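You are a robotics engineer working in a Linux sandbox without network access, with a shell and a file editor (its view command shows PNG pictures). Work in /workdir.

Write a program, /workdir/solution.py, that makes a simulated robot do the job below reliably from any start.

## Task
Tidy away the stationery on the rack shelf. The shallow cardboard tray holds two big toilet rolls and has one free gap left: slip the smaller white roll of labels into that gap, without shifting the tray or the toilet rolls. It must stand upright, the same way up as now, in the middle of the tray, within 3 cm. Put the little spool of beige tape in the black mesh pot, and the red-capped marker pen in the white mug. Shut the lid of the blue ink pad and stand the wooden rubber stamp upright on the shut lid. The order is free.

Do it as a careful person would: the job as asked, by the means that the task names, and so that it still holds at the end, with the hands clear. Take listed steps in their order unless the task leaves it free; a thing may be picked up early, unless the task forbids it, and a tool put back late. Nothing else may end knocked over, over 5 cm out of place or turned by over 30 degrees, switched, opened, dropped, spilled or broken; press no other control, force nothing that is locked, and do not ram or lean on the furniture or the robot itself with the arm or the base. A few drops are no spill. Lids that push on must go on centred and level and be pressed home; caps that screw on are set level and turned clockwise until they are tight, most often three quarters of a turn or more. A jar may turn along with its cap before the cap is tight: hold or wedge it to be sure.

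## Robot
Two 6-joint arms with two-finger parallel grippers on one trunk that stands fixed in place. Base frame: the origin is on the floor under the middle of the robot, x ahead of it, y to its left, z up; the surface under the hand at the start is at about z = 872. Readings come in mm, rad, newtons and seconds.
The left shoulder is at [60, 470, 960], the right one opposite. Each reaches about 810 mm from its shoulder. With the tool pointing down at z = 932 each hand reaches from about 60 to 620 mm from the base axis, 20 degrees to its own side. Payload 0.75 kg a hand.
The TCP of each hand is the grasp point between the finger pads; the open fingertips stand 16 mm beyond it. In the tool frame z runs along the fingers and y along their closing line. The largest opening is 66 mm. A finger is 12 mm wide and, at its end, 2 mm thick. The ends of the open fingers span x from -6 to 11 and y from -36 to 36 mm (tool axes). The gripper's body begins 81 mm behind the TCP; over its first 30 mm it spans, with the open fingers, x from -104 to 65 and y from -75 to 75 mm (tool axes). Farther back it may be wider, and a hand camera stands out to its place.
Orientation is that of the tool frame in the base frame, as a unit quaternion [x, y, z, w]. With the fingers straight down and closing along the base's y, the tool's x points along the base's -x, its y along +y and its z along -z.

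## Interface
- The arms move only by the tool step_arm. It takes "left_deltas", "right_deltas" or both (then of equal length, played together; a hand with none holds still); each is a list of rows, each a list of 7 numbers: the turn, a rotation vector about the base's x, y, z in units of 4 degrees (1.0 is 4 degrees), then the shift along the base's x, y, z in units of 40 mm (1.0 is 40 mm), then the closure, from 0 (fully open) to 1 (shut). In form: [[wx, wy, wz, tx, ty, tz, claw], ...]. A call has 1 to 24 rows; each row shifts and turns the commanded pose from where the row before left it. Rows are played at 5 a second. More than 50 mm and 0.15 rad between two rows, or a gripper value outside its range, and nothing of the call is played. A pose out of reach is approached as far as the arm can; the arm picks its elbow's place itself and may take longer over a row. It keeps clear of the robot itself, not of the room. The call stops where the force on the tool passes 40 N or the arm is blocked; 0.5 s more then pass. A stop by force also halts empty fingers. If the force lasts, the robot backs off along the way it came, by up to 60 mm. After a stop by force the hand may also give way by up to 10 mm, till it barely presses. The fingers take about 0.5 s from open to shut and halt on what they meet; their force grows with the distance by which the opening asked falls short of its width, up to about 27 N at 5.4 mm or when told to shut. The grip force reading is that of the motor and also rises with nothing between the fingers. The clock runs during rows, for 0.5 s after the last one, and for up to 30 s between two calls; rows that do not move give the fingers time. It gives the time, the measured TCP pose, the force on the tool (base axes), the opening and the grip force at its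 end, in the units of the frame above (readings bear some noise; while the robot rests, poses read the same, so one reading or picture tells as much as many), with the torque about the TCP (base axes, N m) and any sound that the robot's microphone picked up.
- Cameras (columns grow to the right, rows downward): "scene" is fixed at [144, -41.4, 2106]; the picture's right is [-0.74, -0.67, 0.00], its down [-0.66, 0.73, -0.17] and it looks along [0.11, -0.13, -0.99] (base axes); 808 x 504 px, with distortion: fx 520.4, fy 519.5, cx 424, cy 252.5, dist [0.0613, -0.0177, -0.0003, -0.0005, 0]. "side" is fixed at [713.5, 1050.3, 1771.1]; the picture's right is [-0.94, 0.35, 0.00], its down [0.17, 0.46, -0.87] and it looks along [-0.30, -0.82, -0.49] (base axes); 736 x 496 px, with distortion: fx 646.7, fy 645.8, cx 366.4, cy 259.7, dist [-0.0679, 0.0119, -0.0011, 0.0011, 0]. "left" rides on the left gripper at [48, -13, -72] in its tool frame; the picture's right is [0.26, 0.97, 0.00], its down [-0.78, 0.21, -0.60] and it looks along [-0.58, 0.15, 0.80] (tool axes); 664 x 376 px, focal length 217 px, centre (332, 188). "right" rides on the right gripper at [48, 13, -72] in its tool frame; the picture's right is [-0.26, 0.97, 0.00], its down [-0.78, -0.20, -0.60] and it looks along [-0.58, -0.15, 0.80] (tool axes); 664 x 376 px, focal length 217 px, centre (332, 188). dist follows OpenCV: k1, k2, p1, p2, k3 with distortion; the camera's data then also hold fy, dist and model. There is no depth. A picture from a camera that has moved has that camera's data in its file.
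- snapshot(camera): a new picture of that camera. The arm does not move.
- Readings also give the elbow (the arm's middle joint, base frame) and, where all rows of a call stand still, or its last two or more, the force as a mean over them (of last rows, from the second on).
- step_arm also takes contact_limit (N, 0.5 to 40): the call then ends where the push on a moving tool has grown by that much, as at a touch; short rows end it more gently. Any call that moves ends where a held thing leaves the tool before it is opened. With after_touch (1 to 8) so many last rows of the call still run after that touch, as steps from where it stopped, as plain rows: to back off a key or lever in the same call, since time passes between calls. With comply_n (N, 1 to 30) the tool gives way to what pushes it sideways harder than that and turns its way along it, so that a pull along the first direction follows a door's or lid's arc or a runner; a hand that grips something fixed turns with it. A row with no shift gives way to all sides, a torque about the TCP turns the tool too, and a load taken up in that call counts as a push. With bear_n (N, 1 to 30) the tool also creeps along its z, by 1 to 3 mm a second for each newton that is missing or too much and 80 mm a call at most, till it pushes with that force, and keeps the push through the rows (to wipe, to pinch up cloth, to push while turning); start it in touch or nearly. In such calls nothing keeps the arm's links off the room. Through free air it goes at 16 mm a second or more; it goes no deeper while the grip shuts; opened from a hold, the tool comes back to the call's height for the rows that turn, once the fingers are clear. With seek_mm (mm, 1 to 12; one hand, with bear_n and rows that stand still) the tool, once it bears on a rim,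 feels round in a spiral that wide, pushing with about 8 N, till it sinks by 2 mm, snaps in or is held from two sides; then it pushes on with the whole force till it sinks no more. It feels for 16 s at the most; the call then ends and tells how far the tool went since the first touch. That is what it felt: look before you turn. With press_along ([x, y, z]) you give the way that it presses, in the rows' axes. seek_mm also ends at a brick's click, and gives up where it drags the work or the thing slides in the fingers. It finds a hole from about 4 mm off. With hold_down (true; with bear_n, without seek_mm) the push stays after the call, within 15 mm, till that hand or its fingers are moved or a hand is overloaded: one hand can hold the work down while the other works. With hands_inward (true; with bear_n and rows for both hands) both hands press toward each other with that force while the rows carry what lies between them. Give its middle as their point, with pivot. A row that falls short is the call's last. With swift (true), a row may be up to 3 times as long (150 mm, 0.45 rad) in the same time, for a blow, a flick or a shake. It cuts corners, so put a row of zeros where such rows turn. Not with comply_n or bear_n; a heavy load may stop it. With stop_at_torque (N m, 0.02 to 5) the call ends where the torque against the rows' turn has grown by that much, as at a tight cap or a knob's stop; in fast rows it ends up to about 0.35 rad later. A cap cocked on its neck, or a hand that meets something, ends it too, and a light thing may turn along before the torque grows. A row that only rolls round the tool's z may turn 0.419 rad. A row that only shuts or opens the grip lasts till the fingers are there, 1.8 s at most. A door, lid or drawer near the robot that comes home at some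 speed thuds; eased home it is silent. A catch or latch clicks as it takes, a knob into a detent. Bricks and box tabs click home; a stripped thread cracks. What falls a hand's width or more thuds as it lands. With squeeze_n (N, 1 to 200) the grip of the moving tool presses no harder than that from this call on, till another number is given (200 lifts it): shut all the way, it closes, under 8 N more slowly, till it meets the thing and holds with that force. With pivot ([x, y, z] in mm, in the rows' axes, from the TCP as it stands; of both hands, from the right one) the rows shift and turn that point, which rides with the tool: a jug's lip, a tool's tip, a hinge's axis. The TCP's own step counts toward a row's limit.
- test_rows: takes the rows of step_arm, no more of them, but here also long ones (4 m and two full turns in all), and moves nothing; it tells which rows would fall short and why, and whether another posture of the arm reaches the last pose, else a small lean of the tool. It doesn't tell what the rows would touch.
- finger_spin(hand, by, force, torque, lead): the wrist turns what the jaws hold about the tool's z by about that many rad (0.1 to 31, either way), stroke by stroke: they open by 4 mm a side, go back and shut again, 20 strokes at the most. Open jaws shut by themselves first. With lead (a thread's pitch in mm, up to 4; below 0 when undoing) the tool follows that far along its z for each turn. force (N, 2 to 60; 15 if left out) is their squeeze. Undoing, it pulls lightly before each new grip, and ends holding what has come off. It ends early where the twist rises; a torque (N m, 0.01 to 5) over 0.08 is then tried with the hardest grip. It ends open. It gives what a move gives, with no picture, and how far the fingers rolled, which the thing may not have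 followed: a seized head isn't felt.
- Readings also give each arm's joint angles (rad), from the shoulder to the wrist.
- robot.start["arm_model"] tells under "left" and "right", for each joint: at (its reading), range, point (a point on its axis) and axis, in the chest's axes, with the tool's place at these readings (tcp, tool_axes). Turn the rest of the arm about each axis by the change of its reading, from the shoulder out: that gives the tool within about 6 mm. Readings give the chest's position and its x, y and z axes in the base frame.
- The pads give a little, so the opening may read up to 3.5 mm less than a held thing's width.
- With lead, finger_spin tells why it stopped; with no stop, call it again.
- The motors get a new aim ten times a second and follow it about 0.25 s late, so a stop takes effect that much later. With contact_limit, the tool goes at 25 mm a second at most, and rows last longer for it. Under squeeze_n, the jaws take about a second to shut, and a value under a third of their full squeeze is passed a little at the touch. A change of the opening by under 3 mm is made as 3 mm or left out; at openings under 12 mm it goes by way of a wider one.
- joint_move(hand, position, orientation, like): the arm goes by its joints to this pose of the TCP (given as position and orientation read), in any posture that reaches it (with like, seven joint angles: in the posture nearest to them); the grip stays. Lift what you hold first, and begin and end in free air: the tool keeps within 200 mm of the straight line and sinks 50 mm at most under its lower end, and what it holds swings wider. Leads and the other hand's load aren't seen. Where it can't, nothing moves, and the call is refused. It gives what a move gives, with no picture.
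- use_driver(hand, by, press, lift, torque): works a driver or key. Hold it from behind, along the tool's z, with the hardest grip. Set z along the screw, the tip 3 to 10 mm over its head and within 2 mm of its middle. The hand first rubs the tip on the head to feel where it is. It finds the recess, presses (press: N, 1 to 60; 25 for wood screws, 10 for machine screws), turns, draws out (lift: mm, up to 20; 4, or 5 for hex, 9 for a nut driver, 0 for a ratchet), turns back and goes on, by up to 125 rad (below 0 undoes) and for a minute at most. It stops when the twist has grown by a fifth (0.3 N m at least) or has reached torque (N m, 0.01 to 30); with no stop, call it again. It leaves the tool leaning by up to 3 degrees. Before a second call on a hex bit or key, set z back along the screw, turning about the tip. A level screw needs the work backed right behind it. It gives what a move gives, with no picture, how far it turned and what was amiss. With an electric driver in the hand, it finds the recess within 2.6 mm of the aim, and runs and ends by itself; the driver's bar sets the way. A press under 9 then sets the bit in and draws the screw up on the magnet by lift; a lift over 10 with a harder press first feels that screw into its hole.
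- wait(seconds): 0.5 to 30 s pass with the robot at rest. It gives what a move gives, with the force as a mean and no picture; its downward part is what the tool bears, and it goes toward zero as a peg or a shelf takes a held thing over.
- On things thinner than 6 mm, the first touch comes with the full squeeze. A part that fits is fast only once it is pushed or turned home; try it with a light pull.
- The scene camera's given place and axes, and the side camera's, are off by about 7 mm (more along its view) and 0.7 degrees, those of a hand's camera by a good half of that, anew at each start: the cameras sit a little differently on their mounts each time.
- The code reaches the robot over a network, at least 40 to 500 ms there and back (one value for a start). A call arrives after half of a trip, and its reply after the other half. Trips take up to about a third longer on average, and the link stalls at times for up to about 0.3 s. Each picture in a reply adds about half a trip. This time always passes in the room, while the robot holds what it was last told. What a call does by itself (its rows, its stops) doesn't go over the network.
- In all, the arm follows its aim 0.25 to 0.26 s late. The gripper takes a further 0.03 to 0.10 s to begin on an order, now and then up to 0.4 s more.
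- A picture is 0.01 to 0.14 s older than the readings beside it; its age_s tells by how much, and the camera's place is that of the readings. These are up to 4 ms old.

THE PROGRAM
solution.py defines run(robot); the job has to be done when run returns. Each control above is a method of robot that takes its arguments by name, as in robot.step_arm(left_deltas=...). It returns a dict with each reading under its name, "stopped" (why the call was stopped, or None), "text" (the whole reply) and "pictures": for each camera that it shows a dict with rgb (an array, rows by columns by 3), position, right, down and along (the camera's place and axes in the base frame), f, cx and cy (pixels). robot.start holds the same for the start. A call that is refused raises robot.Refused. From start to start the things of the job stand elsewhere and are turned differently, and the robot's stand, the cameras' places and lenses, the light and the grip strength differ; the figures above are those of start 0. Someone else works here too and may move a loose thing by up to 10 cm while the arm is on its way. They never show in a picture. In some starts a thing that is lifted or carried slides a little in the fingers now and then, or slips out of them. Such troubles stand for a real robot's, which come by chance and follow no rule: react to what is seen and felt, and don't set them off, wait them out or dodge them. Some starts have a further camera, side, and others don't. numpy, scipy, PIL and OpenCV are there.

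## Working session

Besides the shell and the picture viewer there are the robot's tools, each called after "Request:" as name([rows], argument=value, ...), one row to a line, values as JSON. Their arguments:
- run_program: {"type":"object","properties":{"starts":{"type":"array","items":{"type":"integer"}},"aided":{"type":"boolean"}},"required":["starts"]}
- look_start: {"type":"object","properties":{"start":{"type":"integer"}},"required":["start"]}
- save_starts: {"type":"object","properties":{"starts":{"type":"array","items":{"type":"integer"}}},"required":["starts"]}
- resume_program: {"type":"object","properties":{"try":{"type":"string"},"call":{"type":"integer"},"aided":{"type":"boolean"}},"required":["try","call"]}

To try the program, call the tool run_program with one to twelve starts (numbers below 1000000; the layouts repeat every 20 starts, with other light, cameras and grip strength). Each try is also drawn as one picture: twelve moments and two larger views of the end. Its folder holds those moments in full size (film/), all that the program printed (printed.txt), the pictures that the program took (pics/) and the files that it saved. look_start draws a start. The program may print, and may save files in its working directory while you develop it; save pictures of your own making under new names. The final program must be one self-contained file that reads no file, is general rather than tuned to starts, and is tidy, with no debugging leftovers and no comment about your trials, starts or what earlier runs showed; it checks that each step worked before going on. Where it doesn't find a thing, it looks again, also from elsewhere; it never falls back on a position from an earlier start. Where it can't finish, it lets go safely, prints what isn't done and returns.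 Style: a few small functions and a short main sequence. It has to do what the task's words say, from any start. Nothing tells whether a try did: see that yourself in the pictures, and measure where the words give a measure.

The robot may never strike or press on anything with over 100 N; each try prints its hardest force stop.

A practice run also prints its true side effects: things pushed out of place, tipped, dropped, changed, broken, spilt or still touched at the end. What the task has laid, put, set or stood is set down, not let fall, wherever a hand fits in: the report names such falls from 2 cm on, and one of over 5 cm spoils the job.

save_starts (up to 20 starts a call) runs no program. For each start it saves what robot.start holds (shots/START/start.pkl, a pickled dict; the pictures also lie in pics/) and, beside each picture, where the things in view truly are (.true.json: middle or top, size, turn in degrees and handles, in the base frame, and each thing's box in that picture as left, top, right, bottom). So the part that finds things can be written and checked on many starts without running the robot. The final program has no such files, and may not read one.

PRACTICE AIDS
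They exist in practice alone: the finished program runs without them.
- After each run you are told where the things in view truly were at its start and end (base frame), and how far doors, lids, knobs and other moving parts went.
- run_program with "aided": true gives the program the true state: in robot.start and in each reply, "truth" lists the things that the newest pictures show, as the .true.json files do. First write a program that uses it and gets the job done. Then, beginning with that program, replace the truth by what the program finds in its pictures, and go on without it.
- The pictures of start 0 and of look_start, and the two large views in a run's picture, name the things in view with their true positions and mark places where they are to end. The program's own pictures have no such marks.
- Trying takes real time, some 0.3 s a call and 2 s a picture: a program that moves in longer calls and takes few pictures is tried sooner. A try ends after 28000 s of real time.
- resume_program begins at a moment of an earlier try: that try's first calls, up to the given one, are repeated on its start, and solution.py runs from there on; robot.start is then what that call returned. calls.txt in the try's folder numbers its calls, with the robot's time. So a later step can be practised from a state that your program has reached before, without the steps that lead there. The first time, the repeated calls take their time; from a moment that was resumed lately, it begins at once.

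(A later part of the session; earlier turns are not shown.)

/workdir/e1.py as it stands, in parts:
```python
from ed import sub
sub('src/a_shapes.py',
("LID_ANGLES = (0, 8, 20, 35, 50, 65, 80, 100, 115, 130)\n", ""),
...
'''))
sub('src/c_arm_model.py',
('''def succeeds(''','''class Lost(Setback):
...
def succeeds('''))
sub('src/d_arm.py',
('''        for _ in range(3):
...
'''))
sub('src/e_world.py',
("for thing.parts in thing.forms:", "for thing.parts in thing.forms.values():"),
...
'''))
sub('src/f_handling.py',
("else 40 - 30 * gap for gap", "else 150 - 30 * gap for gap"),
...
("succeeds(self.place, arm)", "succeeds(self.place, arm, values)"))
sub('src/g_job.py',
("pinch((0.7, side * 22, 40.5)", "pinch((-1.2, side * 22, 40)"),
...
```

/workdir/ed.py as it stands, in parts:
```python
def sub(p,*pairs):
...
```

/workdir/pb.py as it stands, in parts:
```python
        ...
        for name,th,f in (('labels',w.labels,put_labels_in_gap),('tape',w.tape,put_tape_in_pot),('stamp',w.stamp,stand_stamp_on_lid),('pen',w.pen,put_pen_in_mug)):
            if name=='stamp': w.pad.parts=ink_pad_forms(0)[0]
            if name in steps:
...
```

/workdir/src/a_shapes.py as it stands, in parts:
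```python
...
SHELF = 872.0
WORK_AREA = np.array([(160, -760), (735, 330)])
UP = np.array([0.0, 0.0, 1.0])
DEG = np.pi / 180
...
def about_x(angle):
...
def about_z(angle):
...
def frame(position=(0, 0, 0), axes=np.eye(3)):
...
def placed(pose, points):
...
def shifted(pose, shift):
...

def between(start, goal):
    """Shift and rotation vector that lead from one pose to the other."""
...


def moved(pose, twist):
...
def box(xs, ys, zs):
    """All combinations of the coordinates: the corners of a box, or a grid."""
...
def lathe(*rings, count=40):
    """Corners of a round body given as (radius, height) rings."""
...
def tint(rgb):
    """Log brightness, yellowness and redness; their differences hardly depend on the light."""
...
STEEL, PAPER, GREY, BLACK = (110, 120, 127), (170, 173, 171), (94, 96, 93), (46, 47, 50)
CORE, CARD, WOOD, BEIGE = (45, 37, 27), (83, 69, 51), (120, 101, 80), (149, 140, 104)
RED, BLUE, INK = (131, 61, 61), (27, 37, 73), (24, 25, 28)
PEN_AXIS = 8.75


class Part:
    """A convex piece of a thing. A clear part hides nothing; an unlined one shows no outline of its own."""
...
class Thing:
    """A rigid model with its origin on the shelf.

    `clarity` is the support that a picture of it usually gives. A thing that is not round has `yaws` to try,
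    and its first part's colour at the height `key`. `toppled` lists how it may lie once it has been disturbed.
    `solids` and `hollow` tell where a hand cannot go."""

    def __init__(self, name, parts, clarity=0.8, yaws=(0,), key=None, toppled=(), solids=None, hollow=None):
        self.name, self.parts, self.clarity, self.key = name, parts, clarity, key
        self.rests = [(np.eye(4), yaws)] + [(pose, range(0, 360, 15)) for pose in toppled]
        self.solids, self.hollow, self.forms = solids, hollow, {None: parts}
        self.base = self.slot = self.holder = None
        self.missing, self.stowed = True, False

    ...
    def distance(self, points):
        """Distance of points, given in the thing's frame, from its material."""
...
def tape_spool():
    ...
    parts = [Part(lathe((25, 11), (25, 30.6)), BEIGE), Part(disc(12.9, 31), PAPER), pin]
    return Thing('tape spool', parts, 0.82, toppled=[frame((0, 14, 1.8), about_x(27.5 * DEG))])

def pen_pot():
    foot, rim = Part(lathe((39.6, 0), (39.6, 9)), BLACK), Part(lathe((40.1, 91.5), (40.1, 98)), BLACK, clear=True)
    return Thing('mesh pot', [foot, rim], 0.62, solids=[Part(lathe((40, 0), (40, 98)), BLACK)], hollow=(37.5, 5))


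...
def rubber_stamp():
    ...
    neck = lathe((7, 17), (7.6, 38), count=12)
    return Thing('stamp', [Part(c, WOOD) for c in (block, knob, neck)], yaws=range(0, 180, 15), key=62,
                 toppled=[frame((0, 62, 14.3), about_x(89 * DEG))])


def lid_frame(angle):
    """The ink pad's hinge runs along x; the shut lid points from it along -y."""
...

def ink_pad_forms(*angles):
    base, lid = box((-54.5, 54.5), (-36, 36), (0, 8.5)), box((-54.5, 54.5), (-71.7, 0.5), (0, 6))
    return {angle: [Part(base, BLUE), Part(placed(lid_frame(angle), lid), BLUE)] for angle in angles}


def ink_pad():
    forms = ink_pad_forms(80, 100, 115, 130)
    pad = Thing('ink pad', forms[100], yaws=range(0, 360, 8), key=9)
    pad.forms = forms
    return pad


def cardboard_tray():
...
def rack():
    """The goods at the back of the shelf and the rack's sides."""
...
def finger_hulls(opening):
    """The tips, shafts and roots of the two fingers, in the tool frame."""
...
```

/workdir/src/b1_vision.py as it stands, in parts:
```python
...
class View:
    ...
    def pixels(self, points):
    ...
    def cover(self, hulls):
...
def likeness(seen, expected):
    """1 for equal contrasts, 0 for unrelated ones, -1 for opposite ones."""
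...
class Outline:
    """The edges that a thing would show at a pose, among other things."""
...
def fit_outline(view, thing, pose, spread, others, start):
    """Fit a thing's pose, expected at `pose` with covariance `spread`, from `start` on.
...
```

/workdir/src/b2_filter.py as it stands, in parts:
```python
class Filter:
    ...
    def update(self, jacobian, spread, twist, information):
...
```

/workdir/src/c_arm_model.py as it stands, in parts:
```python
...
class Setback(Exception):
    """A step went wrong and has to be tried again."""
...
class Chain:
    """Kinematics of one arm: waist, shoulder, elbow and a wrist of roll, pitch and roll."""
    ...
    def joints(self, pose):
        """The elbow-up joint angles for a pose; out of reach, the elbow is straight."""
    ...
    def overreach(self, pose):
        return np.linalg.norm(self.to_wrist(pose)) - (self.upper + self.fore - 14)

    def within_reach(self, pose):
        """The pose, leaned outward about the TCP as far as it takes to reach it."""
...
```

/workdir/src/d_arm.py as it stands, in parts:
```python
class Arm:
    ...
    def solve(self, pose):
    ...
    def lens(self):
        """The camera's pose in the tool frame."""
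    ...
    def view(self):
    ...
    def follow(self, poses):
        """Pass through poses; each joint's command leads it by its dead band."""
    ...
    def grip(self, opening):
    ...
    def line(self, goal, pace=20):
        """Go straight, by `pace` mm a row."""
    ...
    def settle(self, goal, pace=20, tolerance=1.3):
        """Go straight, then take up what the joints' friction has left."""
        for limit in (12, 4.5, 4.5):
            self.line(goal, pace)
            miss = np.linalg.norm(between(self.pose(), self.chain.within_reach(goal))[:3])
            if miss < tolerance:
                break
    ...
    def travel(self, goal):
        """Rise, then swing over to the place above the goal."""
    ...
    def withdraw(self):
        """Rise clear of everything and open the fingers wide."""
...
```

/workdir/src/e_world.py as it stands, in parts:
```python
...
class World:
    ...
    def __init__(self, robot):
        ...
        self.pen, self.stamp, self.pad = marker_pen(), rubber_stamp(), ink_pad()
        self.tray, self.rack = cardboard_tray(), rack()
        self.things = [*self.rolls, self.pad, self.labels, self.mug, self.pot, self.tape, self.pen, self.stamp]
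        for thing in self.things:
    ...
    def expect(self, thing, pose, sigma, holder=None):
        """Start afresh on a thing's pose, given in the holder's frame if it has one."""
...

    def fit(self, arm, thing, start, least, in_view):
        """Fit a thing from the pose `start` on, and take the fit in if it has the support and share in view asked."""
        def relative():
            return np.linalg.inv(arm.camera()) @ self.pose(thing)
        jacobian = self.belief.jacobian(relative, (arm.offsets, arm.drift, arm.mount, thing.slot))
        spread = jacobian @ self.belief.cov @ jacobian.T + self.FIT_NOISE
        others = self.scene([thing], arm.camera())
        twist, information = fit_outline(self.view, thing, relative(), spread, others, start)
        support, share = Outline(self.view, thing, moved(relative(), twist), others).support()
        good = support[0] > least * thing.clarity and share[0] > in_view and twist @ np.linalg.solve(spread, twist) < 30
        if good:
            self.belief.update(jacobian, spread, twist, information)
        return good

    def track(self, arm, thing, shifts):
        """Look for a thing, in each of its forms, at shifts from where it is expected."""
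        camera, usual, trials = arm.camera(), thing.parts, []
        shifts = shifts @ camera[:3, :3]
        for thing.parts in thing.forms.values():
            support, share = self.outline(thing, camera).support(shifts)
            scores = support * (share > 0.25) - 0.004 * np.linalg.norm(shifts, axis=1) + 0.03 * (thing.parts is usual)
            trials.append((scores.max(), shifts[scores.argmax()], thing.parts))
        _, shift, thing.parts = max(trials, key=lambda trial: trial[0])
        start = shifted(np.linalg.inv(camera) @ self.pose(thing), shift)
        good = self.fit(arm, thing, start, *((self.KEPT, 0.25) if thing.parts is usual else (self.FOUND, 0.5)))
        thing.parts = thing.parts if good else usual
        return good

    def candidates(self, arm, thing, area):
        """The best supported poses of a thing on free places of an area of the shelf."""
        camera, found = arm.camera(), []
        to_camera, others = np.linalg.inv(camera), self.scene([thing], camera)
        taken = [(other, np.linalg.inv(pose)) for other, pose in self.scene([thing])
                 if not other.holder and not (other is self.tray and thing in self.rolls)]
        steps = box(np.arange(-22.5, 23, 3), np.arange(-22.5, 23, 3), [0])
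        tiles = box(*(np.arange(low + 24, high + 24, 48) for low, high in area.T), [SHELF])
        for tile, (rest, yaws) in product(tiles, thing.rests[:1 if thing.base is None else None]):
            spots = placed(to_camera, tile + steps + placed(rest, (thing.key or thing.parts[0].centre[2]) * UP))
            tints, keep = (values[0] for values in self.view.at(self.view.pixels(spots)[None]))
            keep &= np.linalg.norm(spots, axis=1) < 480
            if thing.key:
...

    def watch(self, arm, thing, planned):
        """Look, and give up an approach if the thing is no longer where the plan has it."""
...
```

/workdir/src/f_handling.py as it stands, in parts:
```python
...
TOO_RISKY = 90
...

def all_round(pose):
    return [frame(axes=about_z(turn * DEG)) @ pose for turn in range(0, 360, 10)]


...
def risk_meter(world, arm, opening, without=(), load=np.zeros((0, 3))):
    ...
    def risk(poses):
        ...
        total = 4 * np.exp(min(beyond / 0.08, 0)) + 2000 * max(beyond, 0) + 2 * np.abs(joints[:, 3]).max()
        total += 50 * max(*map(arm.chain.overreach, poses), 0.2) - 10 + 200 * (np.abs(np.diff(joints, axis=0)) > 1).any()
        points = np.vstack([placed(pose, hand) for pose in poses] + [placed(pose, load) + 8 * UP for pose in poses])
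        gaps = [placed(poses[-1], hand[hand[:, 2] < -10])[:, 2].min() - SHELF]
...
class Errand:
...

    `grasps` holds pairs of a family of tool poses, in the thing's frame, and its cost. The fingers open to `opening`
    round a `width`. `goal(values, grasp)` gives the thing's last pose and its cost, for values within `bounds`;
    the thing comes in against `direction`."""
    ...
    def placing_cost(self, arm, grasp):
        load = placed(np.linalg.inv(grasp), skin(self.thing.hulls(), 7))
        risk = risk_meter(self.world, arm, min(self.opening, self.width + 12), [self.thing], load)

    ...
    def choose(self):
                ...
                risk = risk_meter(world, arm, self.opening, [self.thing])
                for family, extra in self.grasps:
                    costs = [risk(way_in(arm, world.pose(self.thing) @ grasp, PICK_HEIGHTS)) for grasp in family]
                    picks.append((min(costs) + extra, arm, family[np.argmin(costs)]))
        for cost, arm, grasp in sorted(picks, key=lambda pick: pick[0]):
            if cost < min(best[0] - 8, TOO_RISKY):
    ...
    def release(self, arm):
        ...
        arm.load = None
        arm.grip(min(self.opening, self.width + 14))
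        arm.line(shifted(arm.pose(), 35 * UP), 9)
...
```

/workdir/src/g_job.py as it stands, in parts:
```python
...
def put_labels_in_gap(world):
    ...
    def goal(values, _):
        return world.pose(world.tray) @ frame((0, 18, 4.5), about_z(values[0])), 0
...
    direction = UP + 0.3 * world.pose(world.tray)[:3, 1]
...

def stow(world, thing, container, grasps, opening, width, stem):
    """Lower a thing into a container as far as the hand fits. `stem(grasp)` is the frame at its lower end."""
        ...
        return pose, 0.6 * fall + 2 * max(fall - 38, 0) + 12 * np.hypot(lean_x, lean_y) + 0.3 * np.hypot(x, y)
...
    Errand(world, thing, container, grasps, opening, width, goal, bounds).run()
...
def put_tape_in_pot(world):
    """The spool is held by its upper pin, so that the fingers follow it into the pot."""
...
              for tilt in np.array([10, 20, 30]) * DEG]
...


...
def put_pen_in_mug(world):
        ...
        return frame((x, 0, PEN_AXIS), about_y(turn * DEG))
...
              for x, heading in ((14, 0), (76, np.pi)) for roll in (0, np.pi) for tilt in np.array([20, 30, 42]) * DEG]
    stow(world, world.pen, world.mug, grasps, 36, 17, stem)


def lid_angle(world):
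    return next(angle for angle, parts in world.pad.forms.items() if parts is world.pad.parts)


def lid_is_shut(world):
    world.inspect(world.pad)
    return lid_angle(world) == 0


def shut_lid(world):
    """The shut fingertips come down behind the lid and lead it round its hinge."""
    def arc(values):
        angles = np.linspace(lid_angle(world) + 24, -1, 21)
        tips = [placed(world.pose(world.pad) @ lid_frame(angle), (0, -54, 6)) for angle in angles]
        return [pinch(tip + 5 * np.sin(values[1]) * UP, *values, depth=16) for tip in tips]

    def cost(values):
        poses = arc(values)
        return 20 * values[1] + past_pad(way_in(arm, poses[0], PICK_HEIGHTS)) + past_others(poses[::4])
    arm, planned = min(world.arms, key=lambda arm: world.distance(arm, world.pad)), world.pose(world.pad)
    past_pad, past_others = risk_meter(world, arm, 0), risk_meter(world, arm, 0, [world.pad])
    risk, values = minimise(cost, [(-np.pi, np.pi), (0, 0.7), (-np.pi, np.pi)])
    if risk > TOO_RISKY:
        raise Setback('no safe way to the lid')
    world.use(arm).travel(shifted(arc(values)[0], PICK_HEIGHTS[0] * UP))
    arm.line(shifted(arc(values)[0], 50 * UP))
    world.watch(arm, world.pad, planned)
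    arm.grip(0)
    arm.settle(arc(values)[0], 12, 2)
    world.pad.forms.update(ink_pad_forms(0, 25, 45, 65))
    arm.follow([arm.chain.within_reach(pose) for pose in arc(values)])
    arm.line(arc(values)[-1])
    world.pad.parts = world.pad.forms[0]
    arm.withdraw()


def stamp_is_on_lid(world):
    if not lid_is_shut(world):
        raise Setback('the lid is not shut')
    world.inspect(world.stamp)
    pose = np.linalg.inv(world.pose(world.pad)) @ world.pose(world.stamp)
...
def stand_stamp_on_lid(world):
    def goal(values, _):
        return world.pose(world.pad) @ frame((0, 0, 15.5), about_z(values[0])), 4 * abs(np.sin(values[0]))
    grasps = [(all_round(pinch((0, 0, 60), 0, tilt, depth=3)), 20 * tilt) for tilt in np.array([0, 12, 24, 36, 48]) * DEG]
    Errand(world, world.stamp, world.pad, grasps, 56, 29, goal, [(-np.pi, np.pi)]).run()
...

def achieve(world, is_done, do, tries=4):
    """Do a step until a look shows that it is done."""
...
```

```bash
cd /workdir && cat > e2.py <<'EOF'
from ed import sub
sub('src/a_shapes.py',
('''    and its first part's colour at the height `key`. `toppled` lists how it may lie once it has been disturbed.
    `solids` and `hollow` tell where a hand cannot go."""

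    def __init__(self, name, parts, clarity=0.8, yaws=(0,), key=None, toppled=(), solids=None, hollow=None):
        self.name, self.parts, self.clarity, self.key = name, parts, clarity, key
        self.rests = [(np.eye(4), yaws)] + [(pose, range(0, 360, 15)) for pose in toppled]
        self.solids, self.hollow, self.forms = solids, hollow, {None: parts}
''','''    and its first part's colour at the height `key`. Once disturbed, it may have come to rest otherwise:
    `upsets` lists the parts, pose and yaws for that. `solids` and `hollow` tell where a hand cannot go."""

    def __init__(self, name, parts, clarity=0.8, yaws=(0,), key=None, upsets=(), solids=None, hollow=None):
        self.name, self.parts, self.clarity, self.key = name, parts, clarity, key
        self.rests, self.solids, self.hollow = [(parts, np.eye(4), yaws), *upsets], solids, hollow
'''),
("toppled=[frame((0, 14, 1.8), about_x(27.5 * DEG))])", "upsets=[(parts, frame((0, 14, 1.8), about_x(27.5 * DEG)), ANY_YAW)])"),
('''    return Thing('stamp', [Part(c, WOOD) for c in (block, knob, neck)], yaws=range(0, 180, 15), key=62,
                 toppled=[frame((0, 62, 14.3), about_x(89 * DEG))])
''','''    parts = [Part(corners, WOOD) for corners in (block, knob, neck)]
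    return Thing('stamp', parts, yaws=range(0, 180, 15), key=62,
                 upsets=[(parts, frame((0, 62, 14.3), about_x(89 * DEG)), ANY_YAW)])
'''),
("PEN_AXIS = 8.75\n", "PEN_AXIS, ANY_YAW = 8.75, range(0, 360, 15)\nSHUT, UPRIGHT, OPEN, FLAT = 0, 86, 100, 180\n"),
('''def ink_pad_forms(*angles):
    base, lid = box((-54.5, 54.5), (-36, 36), (0, 8.5)), box((-54.5, 54.5), (-71.7, 0.5), (0, 6))
    return {angle: [Part(base, BLUE), Part(placed(lid_frame(angle), lid), BLUE)] for angle in angles}


def ink_pad():
    forms = ink_pad_forms(80, 100, 115, 130)
    pad = Thing('ink pad', forms[100], yaws=range(0, 360, 8), key=9)
    pad.forms = forms
    return pad
''','''PAD_FORMS = {angle: [Part(box((-54.5, 54.5), (-36, 36), (0, 8.5)), BLUE),
                     Part(placed(lid_frame(angle), box((-54.5, 54.5), (-71.7, 0.5), (0, 7))), BLUE)]
             for angle in (SHUT, UPRIGHT, OPEN, FLAT)}


def ink_pad():
    upsets = [(PAD_FORMS[angle], np.eye(4), range(-48, 49, 8)) for angle in (SHUT, UPRIGHT, FLAT)]
    return Thing('ink pad', PAD_FORMS[OPEN], yaws=range(0, 360, 8), key=9, upsets=upsets)
'''),
('''    return Thing('mesh pot', [foot, rim], 0.62, solids=[Part(lathe((40, 0), (40, 98)), BLACK)], hollow=(37.5, 5))
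''','''    with_margin = Part(lathe((40, 0), (52, 70), (52, 98)), BLACK)
    return Thing('mesh pot', [foot, rim], 0.62, solids=[with_margin], hollow=(37.5, 5))
'''),
('''def between(start''','''def heading_of(pose):
    return np.arctan2(pose[1, 0], pose[0, 0])


def between(start'''))
sub('src/c_arm_model.py', ("self.fore - 14)", "self.fore - 20)"))
sub('src/d_arm.py',
('''        """Go straight, then take up what the joints' friction has left."""
        for limit in (12, 4.5, 4.5):
            self.line(goal, pace)
            miss = np.linalg.norm(between(self.pose(), self.chain.within_reach(goal))[:3])
''','''        """Go straight, then take up what the joints' friction has left. A stretched arm is less exact."""
        for limit in (10, 5, 5):
            self.line(goal, pace)
            miss = np.linalg.norm(between(self.pose(), self.chain.within_reach(goal))[:3])
            miss *= np.sin(min(self.joints[2] + Chain.BEND[2], np.pi / 2))
'''))
s=open('src/e_world.py').read()
a=s.index("    def fit(self"); b=s.index("    def watch(self")
s=s[:a]+'''    def fit(self, arm, thing, start, least, in_view):
        """Fit a thing from the pose `start` on. A fit with the support and the share in view asked is taken in,
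        and its support is returned."""
        def relative():
            return np.linalg.inv(arm.camera()) @ self.pose(thing)
        jacobian = self.belief.jacobian(relative, (arm.offsets, arm.drift, arm.mount, thing.slot))
        spread = jacobian @ self.belief.cov @ jacobian.T + self.FIT_NOISE
        others = self.scene([thing], arm.camera())
        twist, information = fit_outline(self.view, thing, relative(), spread, others, start)
        (support,), (share,) = Outline(self.view, thing, moved(relative(), twist), others).support()
        if support < least * thing.clarity or share < in_view or twist @ np.linalg.solve(spread, twist) > 30:
            return 0
        self.belief.update(jacobian, spread, twist, information)
        return support

    def track(self, arm, thing, shifts):
        """Look for a thing at small shifts from where it is expected."""
        camera = arm.camera()
        shifts = shifts @ camera[:3, :3]
        support, share = self.outline(thing, camera).support(shifts)
        best = shifts[np.argmax(support * (share > 0.25) - 0.004 * np.linalg.norm(shifts, axis=1))]
        return self.fit(arm, thing, shifted(np.linalg.inv(camera) @ self.pose(thing), best), self.KEPT, 0.25) > 0

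    def candidates(self, arm, thing, area, rest, yaws):
        """The best supported poses of a thing on free places of an area of the shelf."""
        camera, found = arm.camera(), []
        to_camera, others = np.linalg.inv(camera), self.scene([thing], camera)
        taken = [(other, np.linalg.inv(pose)) for other, pose in self.scene([thing])
                 if not other.holder and not (other is self.tray and thing in self.rolls)]
        steps = box(np.arange(-22.5, 23, 3), np.arange(-22.5, 23, 3), [0])
        for tile in box(*(np.arange(low + 24, high + 24, 48) for low, high in area.T), [SHELF]):
            spots = placed(to_camera, tile + steps + placed(rest, (thing.key or thing.parts[0].centre[2]) * UP))
            tints, keep = (values[0] for values in self.view.at(self.view.pixels(spots)[None]))
            keep &= np.linalg.norm(spots, axis=1) < 480
            if thing.key:
                keep &= likeness(tints - tint(STEEL), thing.parts[0].tint - tint(STEEL)) > 0.8
            for other, to_other in taken if keep.any() else ():
                keep &= other.distance(placed(to_other, tile + steps + 2 * UP)) > 5
            for yaw in yaws if keep.any() else ():
                pose, shifts = to_camera @ frame(tile, about_z(yaw)) @ rest, steps[keep] @ camera[:3, :3]
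                support, share = Outline(self.view, thing, pose, others).support(shifts, 2.5)
                scores = support * np.clip(share / 0.3 - 1.2, 0, 1)
                found.append((scores.max(), shifted(pose, shifts[scores.argmax()])))
        return [pose for score, pose in sorted(found, key=lambda item: -item[0])[:3] if score > 0.35 * thing.clarity]

    def search(self, arm, thing, radius=None):
        """Look for a thing all over the shelf, or within a radius of its last place, and take the best fit."""
        def state():
            return thing.parts, thing.base, thing.missing, self.belief.mean.copy(), self.belief.cov.copy()
        before, fits, known = state(), [(0, state())], thing.base is not None
        last = self.pose(thing) if known else np.eye(4)
        area = last[:2, 3] + [[-radius], [radius]] if radius else WORK_AREA
        for parts, rest, yaws in thing.rests if known else thing.rests[:1]:
            thing.parts = parts
            sigma = (50, 50, 0.3, 0.1, 0.1, 30 if thing.key else 0) if rest[2, 2] == 1 else (50, 50, 1, 2, 2, 30)
            for pose in self.candidates(arm, thing, area, rest, heading_of(last) + np.array(yaws) * DEG):
                thing.parts = parts
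                self.expect(thing, arm.camera() @ pose, sigma)
                fits.append((self.fit(arm, thing, pose, self.FOUND, 0.6), state()))
                thing.parts, thing.base, thing.missing, self.belief.mean[:], self.belief.cov[:] = before
        support, best = max(fits, key=lambda fit: fit[0])
        thing.parts, thing.base, thing.missing, self.belief.mean[:], self.belief.cov[:] = best
        return support > 0

    def look(self, arm):
        """Take a picture. Returns the things that it shows, and those that it should show but does not."""
        self.view, shown, absent = arm.view(), [], []
        span = np.arange(-12, 12.1, 1.5)
        if arm.calibrations < 3 and arm.opening > arm.WIDE - 1:
            arm.calibrations += self.track(arm, arm.fingers, box(span, span, span))
        self.view.cover([placed(np.linalg.inv(arm.lens()), hull) for hull in finger_hulls(arm.opening)])
        if arm.load:
            self.expect(arm.load, np.linalg.inv(arm.grasp()), self.HELD, arm)
        for thing in sorted(self.things, key=lambda thing: (thing.missing, not thing.holder)):
            if thing.stowed or thing.holder not in (None, arm):
                continue
            if thing.missing:
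                shown += [thing] * self.search(arm, thing)
                continue
            (support,), (share,) = self.outline(thing, arm.camera()).support()
            shifts = box(span[::2], span[::2], span[::2]) if thing.holder else box(span, span, [0])
            if share > 0.25 and self.track(arm, thing, shifts):
                shown.append(thing)
            elif share > 0.4 and not thing.holder:
                if self.search(arm, thing, 140):
                    shown.append(thing)
                elif support < 0.25 * thing.clarity:
                    absent.append(thing)
        return shown, absent

'''+s[b:]
open('src/e_world.py','w').write(s)
sub('src/f_handling.py',
('''def all_round(pose):
    return [frame(axes=about_z(turn * DEG)) @ pose for turn in range(0, 360, 10)]
''','''def all_round(pose, cost=0.0):
    return [(frame(axes=about_z(turn * DEG)) @ pose, cost) for turn in range(0, 360, 10)]
'''),
('''        total += 50 * max(*map(arm.chain.overreach, poses), 0.2) - 10 + 200 * (np.abs(np.diff(joints, axis=0)) > 1).any()
''','''        total += 200 * (np.abs(np.diff(joints, axis=0)) > 1).any()
        total += 10 * np.exp(min(arm.chain.overreach(poses[-1]), 0) / 12) + 10 * max(*map(arm.chain.overreach, poses), 0)
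'''),
("`grasps` holds pairs of a family of tool poses, in the thing's frame, and its cost. The fingers open to `opening`\n    round a `width`.",
 "`grasps` holds families of tool poses in the thing's frame, each pose with a cost; those of a family serve equally\n    well for setting down. The fingers open to `opening` round a `width`."),
('''                for family, extra in self.grasps:
                    costs = [risk(way_in(arm, world.pose(self.thing) @ grasp, PICK_HEIGHTS)) for grasp in family]
                    picks.append((min(costs) + extra, arm, family[np.argmin(costs)]))
''','''                for family in self.grasps:
                    costs = [extra + risk(way_in(arm, world.pose(self.thing) @ grasp, PICK_HEIGHTS))
                             for grasp, extra in family]
                    picks.append((min(costs), arm, family[np.argmin(costs)][0]))
'''),
("min(self.opening, self.width + 12), [self.thing]", "self.width + 10, [self.thing]"),
("arm.grip(min(self.opening, self.width + 14))", "arm.grip(self.width + 10)"))
s=open('src/g_job.py').read()
a=s.index("def lid_angle"); b=s.index("def stamp_is_on_lid")
s=s[:a]+'''def lid_angle(world):
    return next(angle for angle, parts in PAD_FORMS.items() if parts is world.pad.parts)


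def lid_is_shut(world):
    world.search(world.inspect(world.pad), world.pad, 95)
    if world.pad_place is None:
        world.pad_place = world.pose(world.pad)
    return lid_angle(world) == SHUT


def right_pad(world):
    """Pinch the lid's side wall, and lead the pad back to its place with the lid upright."""
    def way(side, roll, slant, share):
        start, axes = world.pose(world.pad), about_x(-slant) @ about_z(roll + np.pi / 2)
        grasp = frame((side * 53.2, -44, 5 - 4.9 * np.sin(slant)) - axes @ (5.3, 0, 16), axes)
        back = share * between(start, world.pad_place)
        return [shifted(moved(start, k * back), 2 * bool(k) * UP) @ lid_frame(angle + k * (UPRIGHT - angle)) @ grasp
                for k in np.linspace(0, 1, 19)]

    def cost(arm, *values):
        poses, risk = way(*values), risks[arm]
        ends = risk(way_in(arm, poses[0], (80, 40, 0))) + risk(way_in(arm, poses[-1], (80, 40, 0)))
        return ends + risk(poses[::3]) + 30 * (1 - values[-1])
    angle, planned = lid_angle(world), world.pose(world.pad)
    risks = {arm: risk_meter(world, arm, 16, [world.pad]) for arm in world.arms}
    plans = product(world.arms, (-1, 1), (0, np.pi), np.arange(20, 57, 6) * DEG, (1, 0.85, 0.7))
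    risk, arm, *values = min(((cost(*plan), *plan) for plan in plans), key=lambda plan: plan[0])
    if risk > 1.5 * TOO_RISKY:
        raise Setback('no safe way to take the lid')

    def before(gap):
        return way(*values)[0] @ frame((0, 0, -gap))
    world.use(arm).travel(before(30))
    arm.grip(16)
    for gap in (30, 12, 0):
        arm.settle(before(gap), 12 if gap else 4)
        world.watch(arm, world.pad, planned)
    poses = way(*values)
    arm.grip(0)
    arm.follow([arm.chain.within_reach(pose) for pose in poses])
    world.expect(world.pad, moved(planned, values[-1] * between(planned, world.pad_place)), (5, 5, 0.3, 0.1, 0.1, 5))
    world.pad.parts = PAD_FORMS[UPRIGHT]
    arm.grip(16)
    arm.line(arm.pose() @ frame((0, 0, -30)), 6)
    arm.withdraw()


def shut_lid(world):
    """The shut fingertips come down behind the lid and lead it round its hinge."""
    def arc(values):
        tips = [placed(world.pose(world.pad) @ lid_frame(angle), (0, -54, 8)) for angle in np.linspace(122, 0, 21)]
        return [pinch(tip + 5 * np.sin(values[1]) * UP, *values, depth=16) for tip in tips]

    def cost(values):
        poses = arc(values)
        return 20 * values[1] + past_pad(way_in(arm, poses[0], PICK_HEIGHTS)) + past_others(poses[::4])
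    arm, planned = min(world.arms, key=lambda arm: world.distance(arm, world.pad)), world.pose(world.pad)
    astray = between(world.pad_place, planned)
    if lid_angle(world) == FLAT or np.linalg.norm(astray[:3]) > 38 or abs(astray[5]) > 22 * DEG:
        return right_pad(world)
    past_pad, past_others = risk_meter(world, arm, 0), risk_meter(world, arm, 0, [world.pad])
    risk, values = minimise(cost, [(-np.pi, np.pi), (0, 0.7), (-np.pi, np.pi)])
    if risk > TOO_RISKY:
        raise Setback('no safe way to the lid')
    world.use(arm).travel(shifted(arc(values)[0], PICK_HEIGHTS[0] * UP))
    arm.grip(0)
    for height in (55, 30, 0):
        arm.settle(shifted(arc(values)[0], height * UP), 12, 2)
        world.watch(arm, world.pad, planned)
    arm.follow([arm.chain.within_reach(pose) for pose in arc(values)])
    arm.line(arc(values)[-1])
    world.pad.parts = PAD_FORMS[SHUT]
    arm.withdraw()


'''+s[b:]
open('src/g_job.py','w').write(s)
sub('src/e_world.py', ("        self.tray, self.rack = cardboard_tray(), rack()\n", "        self.tray, self.rack, self.pad_place = cardboard_tray(), rack(), None\n"))
sub('src/g_job.py',
("grasps = [(all_round(pinch((-1.2, side * 22, 40), 0, depth=16)), 0) for side in (-1, 1)]", "grasps = [all_round(pinch((-1.2, side * 22, 40), 0, depth=16)) for side in (-1, 1)]"),
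("frame((0, 18, 4.5)", "frame((0, 17, 4.5)"),
("def stow(world, thing, container, grasps, opening, width, stem):", "def stow(world, thing, container, grasps, opening, width, stem, least_fall):"),
("bounds = [(-np.pi, np.pi), (-0.4, 0.4), (-0.4, 0.4), (-18, 18), (-18, 18), (2, 46)]", "bounds = [(-np.pi, np.pi), (-0.35, 0.35), (-0.35, 0.35), (-14, 14), (-14, 14), (least_fall, 46)]"),
('''    grasps = [(all_round(pinch((0, 0, 32 + 5 * np.cos(tilt) + 5 * np.sin(tilt)), 0, tilt)), 10 * tilt)
              for tilt in np.array([10, 20, 30]) * DEG]
    stow(world, world.tape, world.pot, grasps, 18, 6.5, lambda _: np.eye(4))
''','''    grasps = [all_round(pinch((0, 0, 32 + 5 * np.cos(tilt) + 5 * np.sin(tilt)), 0, tilt), 10 * tilt)
              for tilt in np.array([10, 20, 30, 40]) * DEG]
    stow(world, world.tape, world.pot, grasps, 18, 6.5, lambda _: np.eye(4), 18)
'''),
('''    grasps = [([pinch((x, 0, 1.8 + 4.9 * np.sin(tilt)), heading, tilt, roll, depth=16)], 8 * roll)
              for x, heading in ((14, 0), (76, np.pi)) for roll in (0, np.pi) for tilt in np.array([20, 30, 42]) * DEG]
    stow(world, world.pen, world.mug, grasps, 36, 17, stem)
''','''
    def grasp_at(x, tilt, roll, lean):
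        pose = frame(PEN_AXIS * UP, about_x(lean)) @ pinch((x, 0, 0), np.pi * (x > 44), tilt, roll, depth=16)
        lowest = placed(pose, np.vstack(finger_hulls(17)))[:, 2].min()
        return pose @ frame((0, 0, (1.5 - lowest) / pose[2, 2])), 8 * roll + 40 * abs(lean)
    grasps = [[grasp_at(x, tilt * DEG, roll, lean * DEG) for lean in range(-24, 25, 8)]
              for x, tilt, roll in product((14, 76, -6, 94), (20, 31, 42, 8), (0, np.pi))]
    stow(world, world.pen, world.mug, grasps, 32, 17, stem, 2)
'''),
("frame((0, 0, 15.5)", "frame((0, 0, 17)"),
("grasps = [(all_round(pinch((0, 0, 60), 0, tilt, depth=3)), 20 * tilt) for", "grasps = [all_round(pinch((0, 0, 60), 0, tilt, depth=3), 20 * tilt) for"),
("do, tries=4)", "do, tries=5)"))
sub('pb.py', ("ink_pad_forms(0)[0]", "PAD_FORMS[0]"))
EOF
python e2.py && export OMP_NUM_THREADS=1 && (python pb.py labels,tape,stamp,pen "range(10)" > /tmp/p1.txt 2>&1 & python pb.py labels,tape,stamp,pen "range(10,20)" > /tmp/p2.txt 2>&1; wait); cat /tmp/p1.txt /tmp/p2.txt | sort -k2,2 -s | cut -c1-150
```

```text
0 labels r pick 0 t0 o-265 | place 36 t0 o-142 q[ 31  14  97   0  69 107] v[-2.55] 2s
1 labels r pick 0 t0 o-263 | place 35 t0 o-97 q[ 25  22  84   0  74 -72] v[1.35] 1s
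2 labels r pick 0 t0 o-283 | place 36 t0 o-102 q[ 23  21  85   0  73 -71] v[-3.07] 1s
3 labels r pick 0 t0 o-294 | place 35 t0 o-137 q[ 25  15  96   0  70 -39] v[-3.07] 2s
4 labels r pick 0 t0 o-290 | place 36 t0 o-104 q[ 21  21  86   0  73 -57] v[-1.06] 1s
5 labels r pick 0 t0 o-256 | place 35 t0 o-136 q[ 27  15  95   0  70 -58] v[-3.06] 2s
6 labels r pick 0 t0 o-254 | place 33 t0 o-139 q[ 24  14  96   0  70 -37] v[-1.38] 1s
7 labels r pick 0 t0 o-288 | place 36 t0 o-145 q[ 23  13  98   0  69 -52] v[1.84] 1s
8 labels r pick 0 t0 o-266 | place 34 t0 o-137 q[25 15 96  0 70 87] v[1.37] 1s
9 labels r pick 0 t0 o-223 | place 33 t0 o-110 q[28 20 88  0 73 99] v[1.38] 1s
10 labels r pick 0 t0 o-268 | place 33 t0 o-122 q[ 30  17  91   0  71 -41] v[-1.39] 1s
11 labels r pick 0 t0 o-285 | place 33 t0 o-100 q[ 24  22  85   0  74 -55] v[1.38] 1s
12 labels r pick 0 t0 o-280 | place 36 t0 o-135 q[ 22  15  95   0  70 -68] v[-2.08] 1s
13 labels r pick 0 t0 o-242 | place 34 t0 o-117 q[15 18 90  0 72 74] v[-1.42] 1s
14 labels r pick 0 t0 o-273 | place 33 t0 o-133 q[ 31  15  94   0  70 -51] v[-2.15] 1s
15 labels r pick 0 t0 o-234 | place 33 t0 o-127 q[ 29  16  93   0  71 -42] v[-1.39] 1s
16 labels r pick 0 t0 o-258 | place 33 t0 o-106 q[ 29  21  86   0  73 119] v[1.39] 2s
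17 labels r pick 0 t0 o-235 | place 35 t0 o-84 q[ 28  25  79   0  76 -64] v[-0.31] 2s
18 labels r pick 0 t0 o-245 | place 36 t0 o-134 q[27 15 95  0 70 99] v[-0.91] 1s
19 labels r pick 0 t0 o-297 | place 36 t0 o-100 q[ 24  22  85   0  74 116] v[-0.91] 2s
0 pen r pick 0 t8 o-323 | place 6 t82 o-287 q[ 18   7 132 -89  80 -41] v[ 1.99 -0.   -0.   -0.07 -0.35  2.06] 3s
1 pen r pick 0 t8 o-297 | place 5 t82 o-148 q[-30  27  99  87  80  55] v[ 0.95 -0.    0.   -0.01 -0.01  2.04] 5s
2 pen r pick 0 t8 o-312 | place 5 t82 o-220 q[-36  16 117  85  83  47] v[ 0.92 -0.    0.    0.07  0.08  2.02] 2s
3 pen r pick 0 t8 o-263 | place 7 t77 o-88 q[  5  35  81 -76  89 -63] v[ 1.56  0.09 -0.01 -0.02 -0.14  2.08] 3s
4 pen r pick 0 t8 o-271 | place 6 t82 o-186 q[-32  21 109  93  73  51] v[-2.4  -0.    0.01  0.06 -0.08  2.02] 8s
5 pen r pick 0 t8 o-342 | place 6 t82 o-219 q[-36  16 117  95  73  47] v[ 0.66  0.   -0.   -0.15 -0.02  2.16] 3s
6 pen r pick 5 t18 o-281 | place 6 t82 o-243 q[-39  13 122  99  70  45] v[ 0.81 -0.    0.    0.07  0.09  2.07] 5s
7 pen r pick 2 t18 o-320 | place 5 t82 o-250 q[-39  12 124  90  78  45] v[-2.68  0.    0.   -0.08 -0.05  2.14] 3s
8 pen r pick 0 t8 o-359 | place 6 t82 o-212 q[-35  17 115  98  69  48] v[ 0.6  -0.    0.   -0.04  0.12  2.1 ] 4s
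9 pen r pick 0 t8 o-365 | place 5 t82 o-223 q[-36  16 118  82  87  46] v[-2.14  0.   -0.   -0.1   0.01  2.07] 6s
10 pen r pick 0 t8 o-266 | place 6 t77 o-90 q[ 10  34  81 -74  93 -63] v[-1.57  0.09 -0.    0.01 -0.04  2.16] 3s
11 pen r pick 0 t8 o-287 | place 6 t82 o-103 q[-26  34  86  92  71  61] v[-2.33  0.   -0.   -0.05  0.06  2.23] 5s
12 pen r pick 0 t8 o-241 | place 7 t77 o-87 q[  4  35  80 -75  90 -64] v[ 1.54  0.09 -0.   -0.1   0.02  2.03] 6s
13 pen r pick 0 t8 o-269 | place 6 t82 o-229 q[-37  15 119  96  72  46] v[ 0.62  0.   -0.   -0.03  0.06  2.09] 3s
14 pen r pick 0 t8 o-289 | place 5 t82 o-62 q[ 11  42  72 -78  97 -65] v[ 1.57 -0.   -0.01  0.17  0.05  2.02] 5s
15 pen r pick 0 t8 o-261 | place 5 t82 o-129 q[-28  30  93  84  85  57] v[ 1.06 -0.    0.   -0.01 -0.1   2.02] 3s
16 pen r pick 0 t8 o-285 | place 5 t82 o-118 q[-26  32  90  88  77  59] v[ 0.93 -0.    0.   -0.08  0.02  2.05] 3s
17 pen r pick 0 t8 o-273 | place 5 t82 o-140 q[-29  28  96  77  94  54] v[-1.89 -0.   -0.    0.01  0.01  2.1 ] 3s
18 pen r pick 0 t8 o-359 | place 5 t82 o-279 q[-45   8 130  89  80  43] v[ 0.68  0.    0.   -0.11 -0.12  2.04] 5s
19 pen r pick 0 t8 o-325 | place 6 t82 o-150 q[-30  27  99 100  63  53] v[ 0.57 -0.   -0.    0.06  0.09  2.23] 4s
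0 stamp l pick 0 t0 o-38 | place 1 t0 o-57 q[-48  29  70   0  82 -65] v[0.] 2s
1 stamp r pick 2 t36 o-61 | place 8 t36 o-11 q[62 45 48  2 51 -3] v[-0.86] 3s
2 stamp l pick 1 t12 o-24 | place 1 t12 o-100 q[-44  20  85  -8  66  38] v[0.] 1s
3 stamp l pick 0 t24 o-42 | place 2 t24 o-114 q[-57  18  89  25  67 -80] v[3.13] 3s
4 stamp l pick 0 t36 o-48 | place 2 t36 o-90 q[-57  26  81  36  57 -73] v[3.13] 4s
5 stamp r pick 0 t24 o-234 | place 9 t24 o-15 q[61 41 50  0 64  0] v[1.37] 2s
6 stamp r pick 0 t12 o-109 | place 6 t12 o-9 q[ 57  42  47   3  79 -14] v[-0.] 1s
7 stamp l pick 0 t36 o-41 | place 4 t36 o-42 q[-57  36  64  35  68 -75] v[2.71] 3s
8 stamp l pick 4 t24 o-14 | place 2 t24 o-100 q[ -61   21   85   18   90 -132] v[3.13] 2s
9 stamp l pick 0 t0 o-57 | place 1 t0 o-33 q[-56  34  60   0  86 106] v[3.12] 1s
10 stamp l pick 2 t24 o-26 | place 2 t24 o-102 q[-31  21  85 -25  70  86] v[3.13] 2s
11 stamp l pick 1 t36 o-38 | place 3 t36 o-42 q[-48  36  64  36  74 -84] v[3.07] 2s
12 stamp l pick 1 t12 o-35 | place 1 t12 o-38 q[-40  34  62  -1  73   5] v[0.] 1s
13 stamp l pick 0 t36 o-55 | place 2 t36 o-123 q[-39  19  91 -28  41  48] v[-0.] 2s
14 stamp l pick 1 t24 o-37 | place 1 t24 o-149 q[-53  12  99   4  46 -10] v[3.14] 3s
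15 stamp r pick 0 t24 o-217 | place 7 t24 o-15 q[ 60  41  51   4  65 -11] v[-0.61] 2s
16 stamp l pick 0 t0 o-67 | place 2 t0 o-26 q[-46  36  56   0  87 155] v[-3.14] 1s
17 stamp r pick 0 t24 o-173 | place 1 t24 o-38 q[57 35 62  2 59 -4] v[-0.] 2s
18 stamp l pick 1 t24 o-39 | place 2 t24 o-124 q[-53  17  92  24  63 -74] v[3.14] 2s
19 stamp l pick 0 t24 o-46 | place 2 t24 o-97 q[-52  22  84  24  68 -78] v[0.] 2s
0 tape r pick 1 t40 o-113 | place 37 t36 o-10 q[42 44 48  3 52 -6] v[-2.16 -0.05  0.05  1.34  0.98 37.81] 15s
1 tape r pick 1 t30 o-206 | place 36 t33 o-10 q[43 43 48  0 56 -2] v[ 0.78  0.03 -0.04  4.3   3.26 36.71] 15s
2 tape r pick 1 t40 o-167 | place 35 t36 o-12 q[42 43 49 -1 53  3] v[-2.09 -0.05  0.06  1.28  1.66 38.1 ] 15s
3 tape r pick 1 t30 o-140 | place 34 t30 o-8 q[42 43 46 -2 61  5] v[ 0.82  0.    0.01  3.21  2.83 36.33] 13s
4 tape r pick 1 t40 o-155 | place 37 t37 o-12 q[42 43 49 -2 51  4] v[-1.75 -0.03  0.04  1.45  1.09 38.17] 17s
5 tape r pick 2 t40 o-237 | place 40 t39 o-10 q[42 44 48  0 49  0] v[ 1.96 -0.01  0.01  2.1   2.19 38.37] 15s
6 tape r pick 1 t30 o-146 | place 30 t29 o-19 q[40 40 53  3 59 -6] v[ 2.87 -0.01  0.01  2.87  2.63 36.21] 12s
7 tape r pick 0 t20 o-312 | place 28 t22 o-22 q[37 38 54  2 66 -6] v[ 0.56  0.03 -0.02  1.86  1.97 32.6 ] 8s
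8 tape r pick 1 t30 o-133 | place 34 t30 o-8 q[42 43 46  3 60 -6] v[ 1.87 -0.   -0.    3.29  3.39 36.16] 14s
9 tape r pick 1 t30 o-129 | place 37 t34 o-10 q[43 43 48  3 55 -5] v[-0.93  0.05 -0.05  5.43  5.03 37.54] 15s
10 tape r pick 2 t40 o-246 | place 38 t37 o-11 q[41 44 48  3 51 -6] v[-0.96 -0.04  0.03  1.3   2.71 37.99] 11s
11 tape r pick 1 t30 o-145 | place 34 t33 o-18 q[40 41 52  2 54 -3] v[ 3.    0.04 -0.04  5.    4.57 37.25] 10s
12 tape r pick 1 t30 o-159 | place 31 t31 o-19 q[40 40 53  0 57  0] v[-0.52  0.01 -0.01  4.11  3.53 36.8 ] 9s
13 tape r pick 1 t40 o-174 | place 50 t41 o-0 q[41 48 41 -1 50  2] v[-0.17  0.01 -0.01  2.64  2.45 39.06] 12s
14 tape r pick 1 t30 o-143 | place 33 t31 o-16 q[43 41 51  0 57 -1] v[-1.15  0.01 -0.02  3.99  3.44 36.82] 13s
15 tape r pick 1 t30 o-144 | place 32 t30 o-16 q[41 41 51  1 58 -1] v[-2.75 -0.    0.    2.41  2.34 35.4 ] 12s
16 tape r pick 1 t30 o-139 | place 33 t32 o-17 q[43 41 51  0 56  2] v[-1.02  0.03 -0.01  3.68  4.61 37.4 ] 18s
17 tape r pick 1 t30 o-148 | place 37 t34 o-12 q[41 43 48  2 54 -4] v[ 0.08  0.05 -0.06  5.32  4.92 37.77] 9s
18 tape r pick 1 t40 o-158 | place 38 t37 o-11 q[39 44 48  2 51 -3] v[-3.11 -0.03  0.03  1.7   1.24 38.18] 11s
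19 tape r pick 1 t30 o-135 | place 37 t35 o-11 q[43 43 48 -1 54  2] v[-0.32  0.05 -0.06  5.58  4.49 37.81] 11s
```

```bash
cd /workdir && ls && cat build.sh && wc -l src/*.py dbg_tail.py && ./build.sh dbg && wc -l solution.py
```

```text
__pycache__
bench.py
build.sh
cal1.py
cal2.py
cal3.py
cal4.py
dbg_tail.py
dev.py
e1.py
e2.py
ed.py
fr.py
fr2.py
fr3.py
fr4.py
id1.py
id2.py
id3.py
id4.py
id5.py
id6.py
my
nud.py
off.py
pb.py
pics
plot.py
probe_head.py
r1.py
r2.py
r3.py
replay.py
runs
shots
solution.py
src
start0
t1.py
t2.py
t3.py
t4.py
t5.py
t6.py
t7.py
t8.py
t9.py
tr.py
#!/bin/bash
# build.sh -> final solution.py ; build.sh dbg -> with the development tail
cd /workdir
cat src/[a-z]*.py > solution.py
[ "$1" = dbg ] && cat dbg_tail.py >> solution.py
python -m py_compile solution.py && wc -l solution.py
  246 src/a_shapes.py
  138 src/b1_vision.py
   32 src/b2_filter.py
   80 src/c_arm_model.py
  150 src/d_arm.py
  203 src/e_world.py
  164 src/f_handling.py
  197 src/g_job.py
   77 dbg_tail.py
 1287 total
1287 solution.py
1287 solution.py
```

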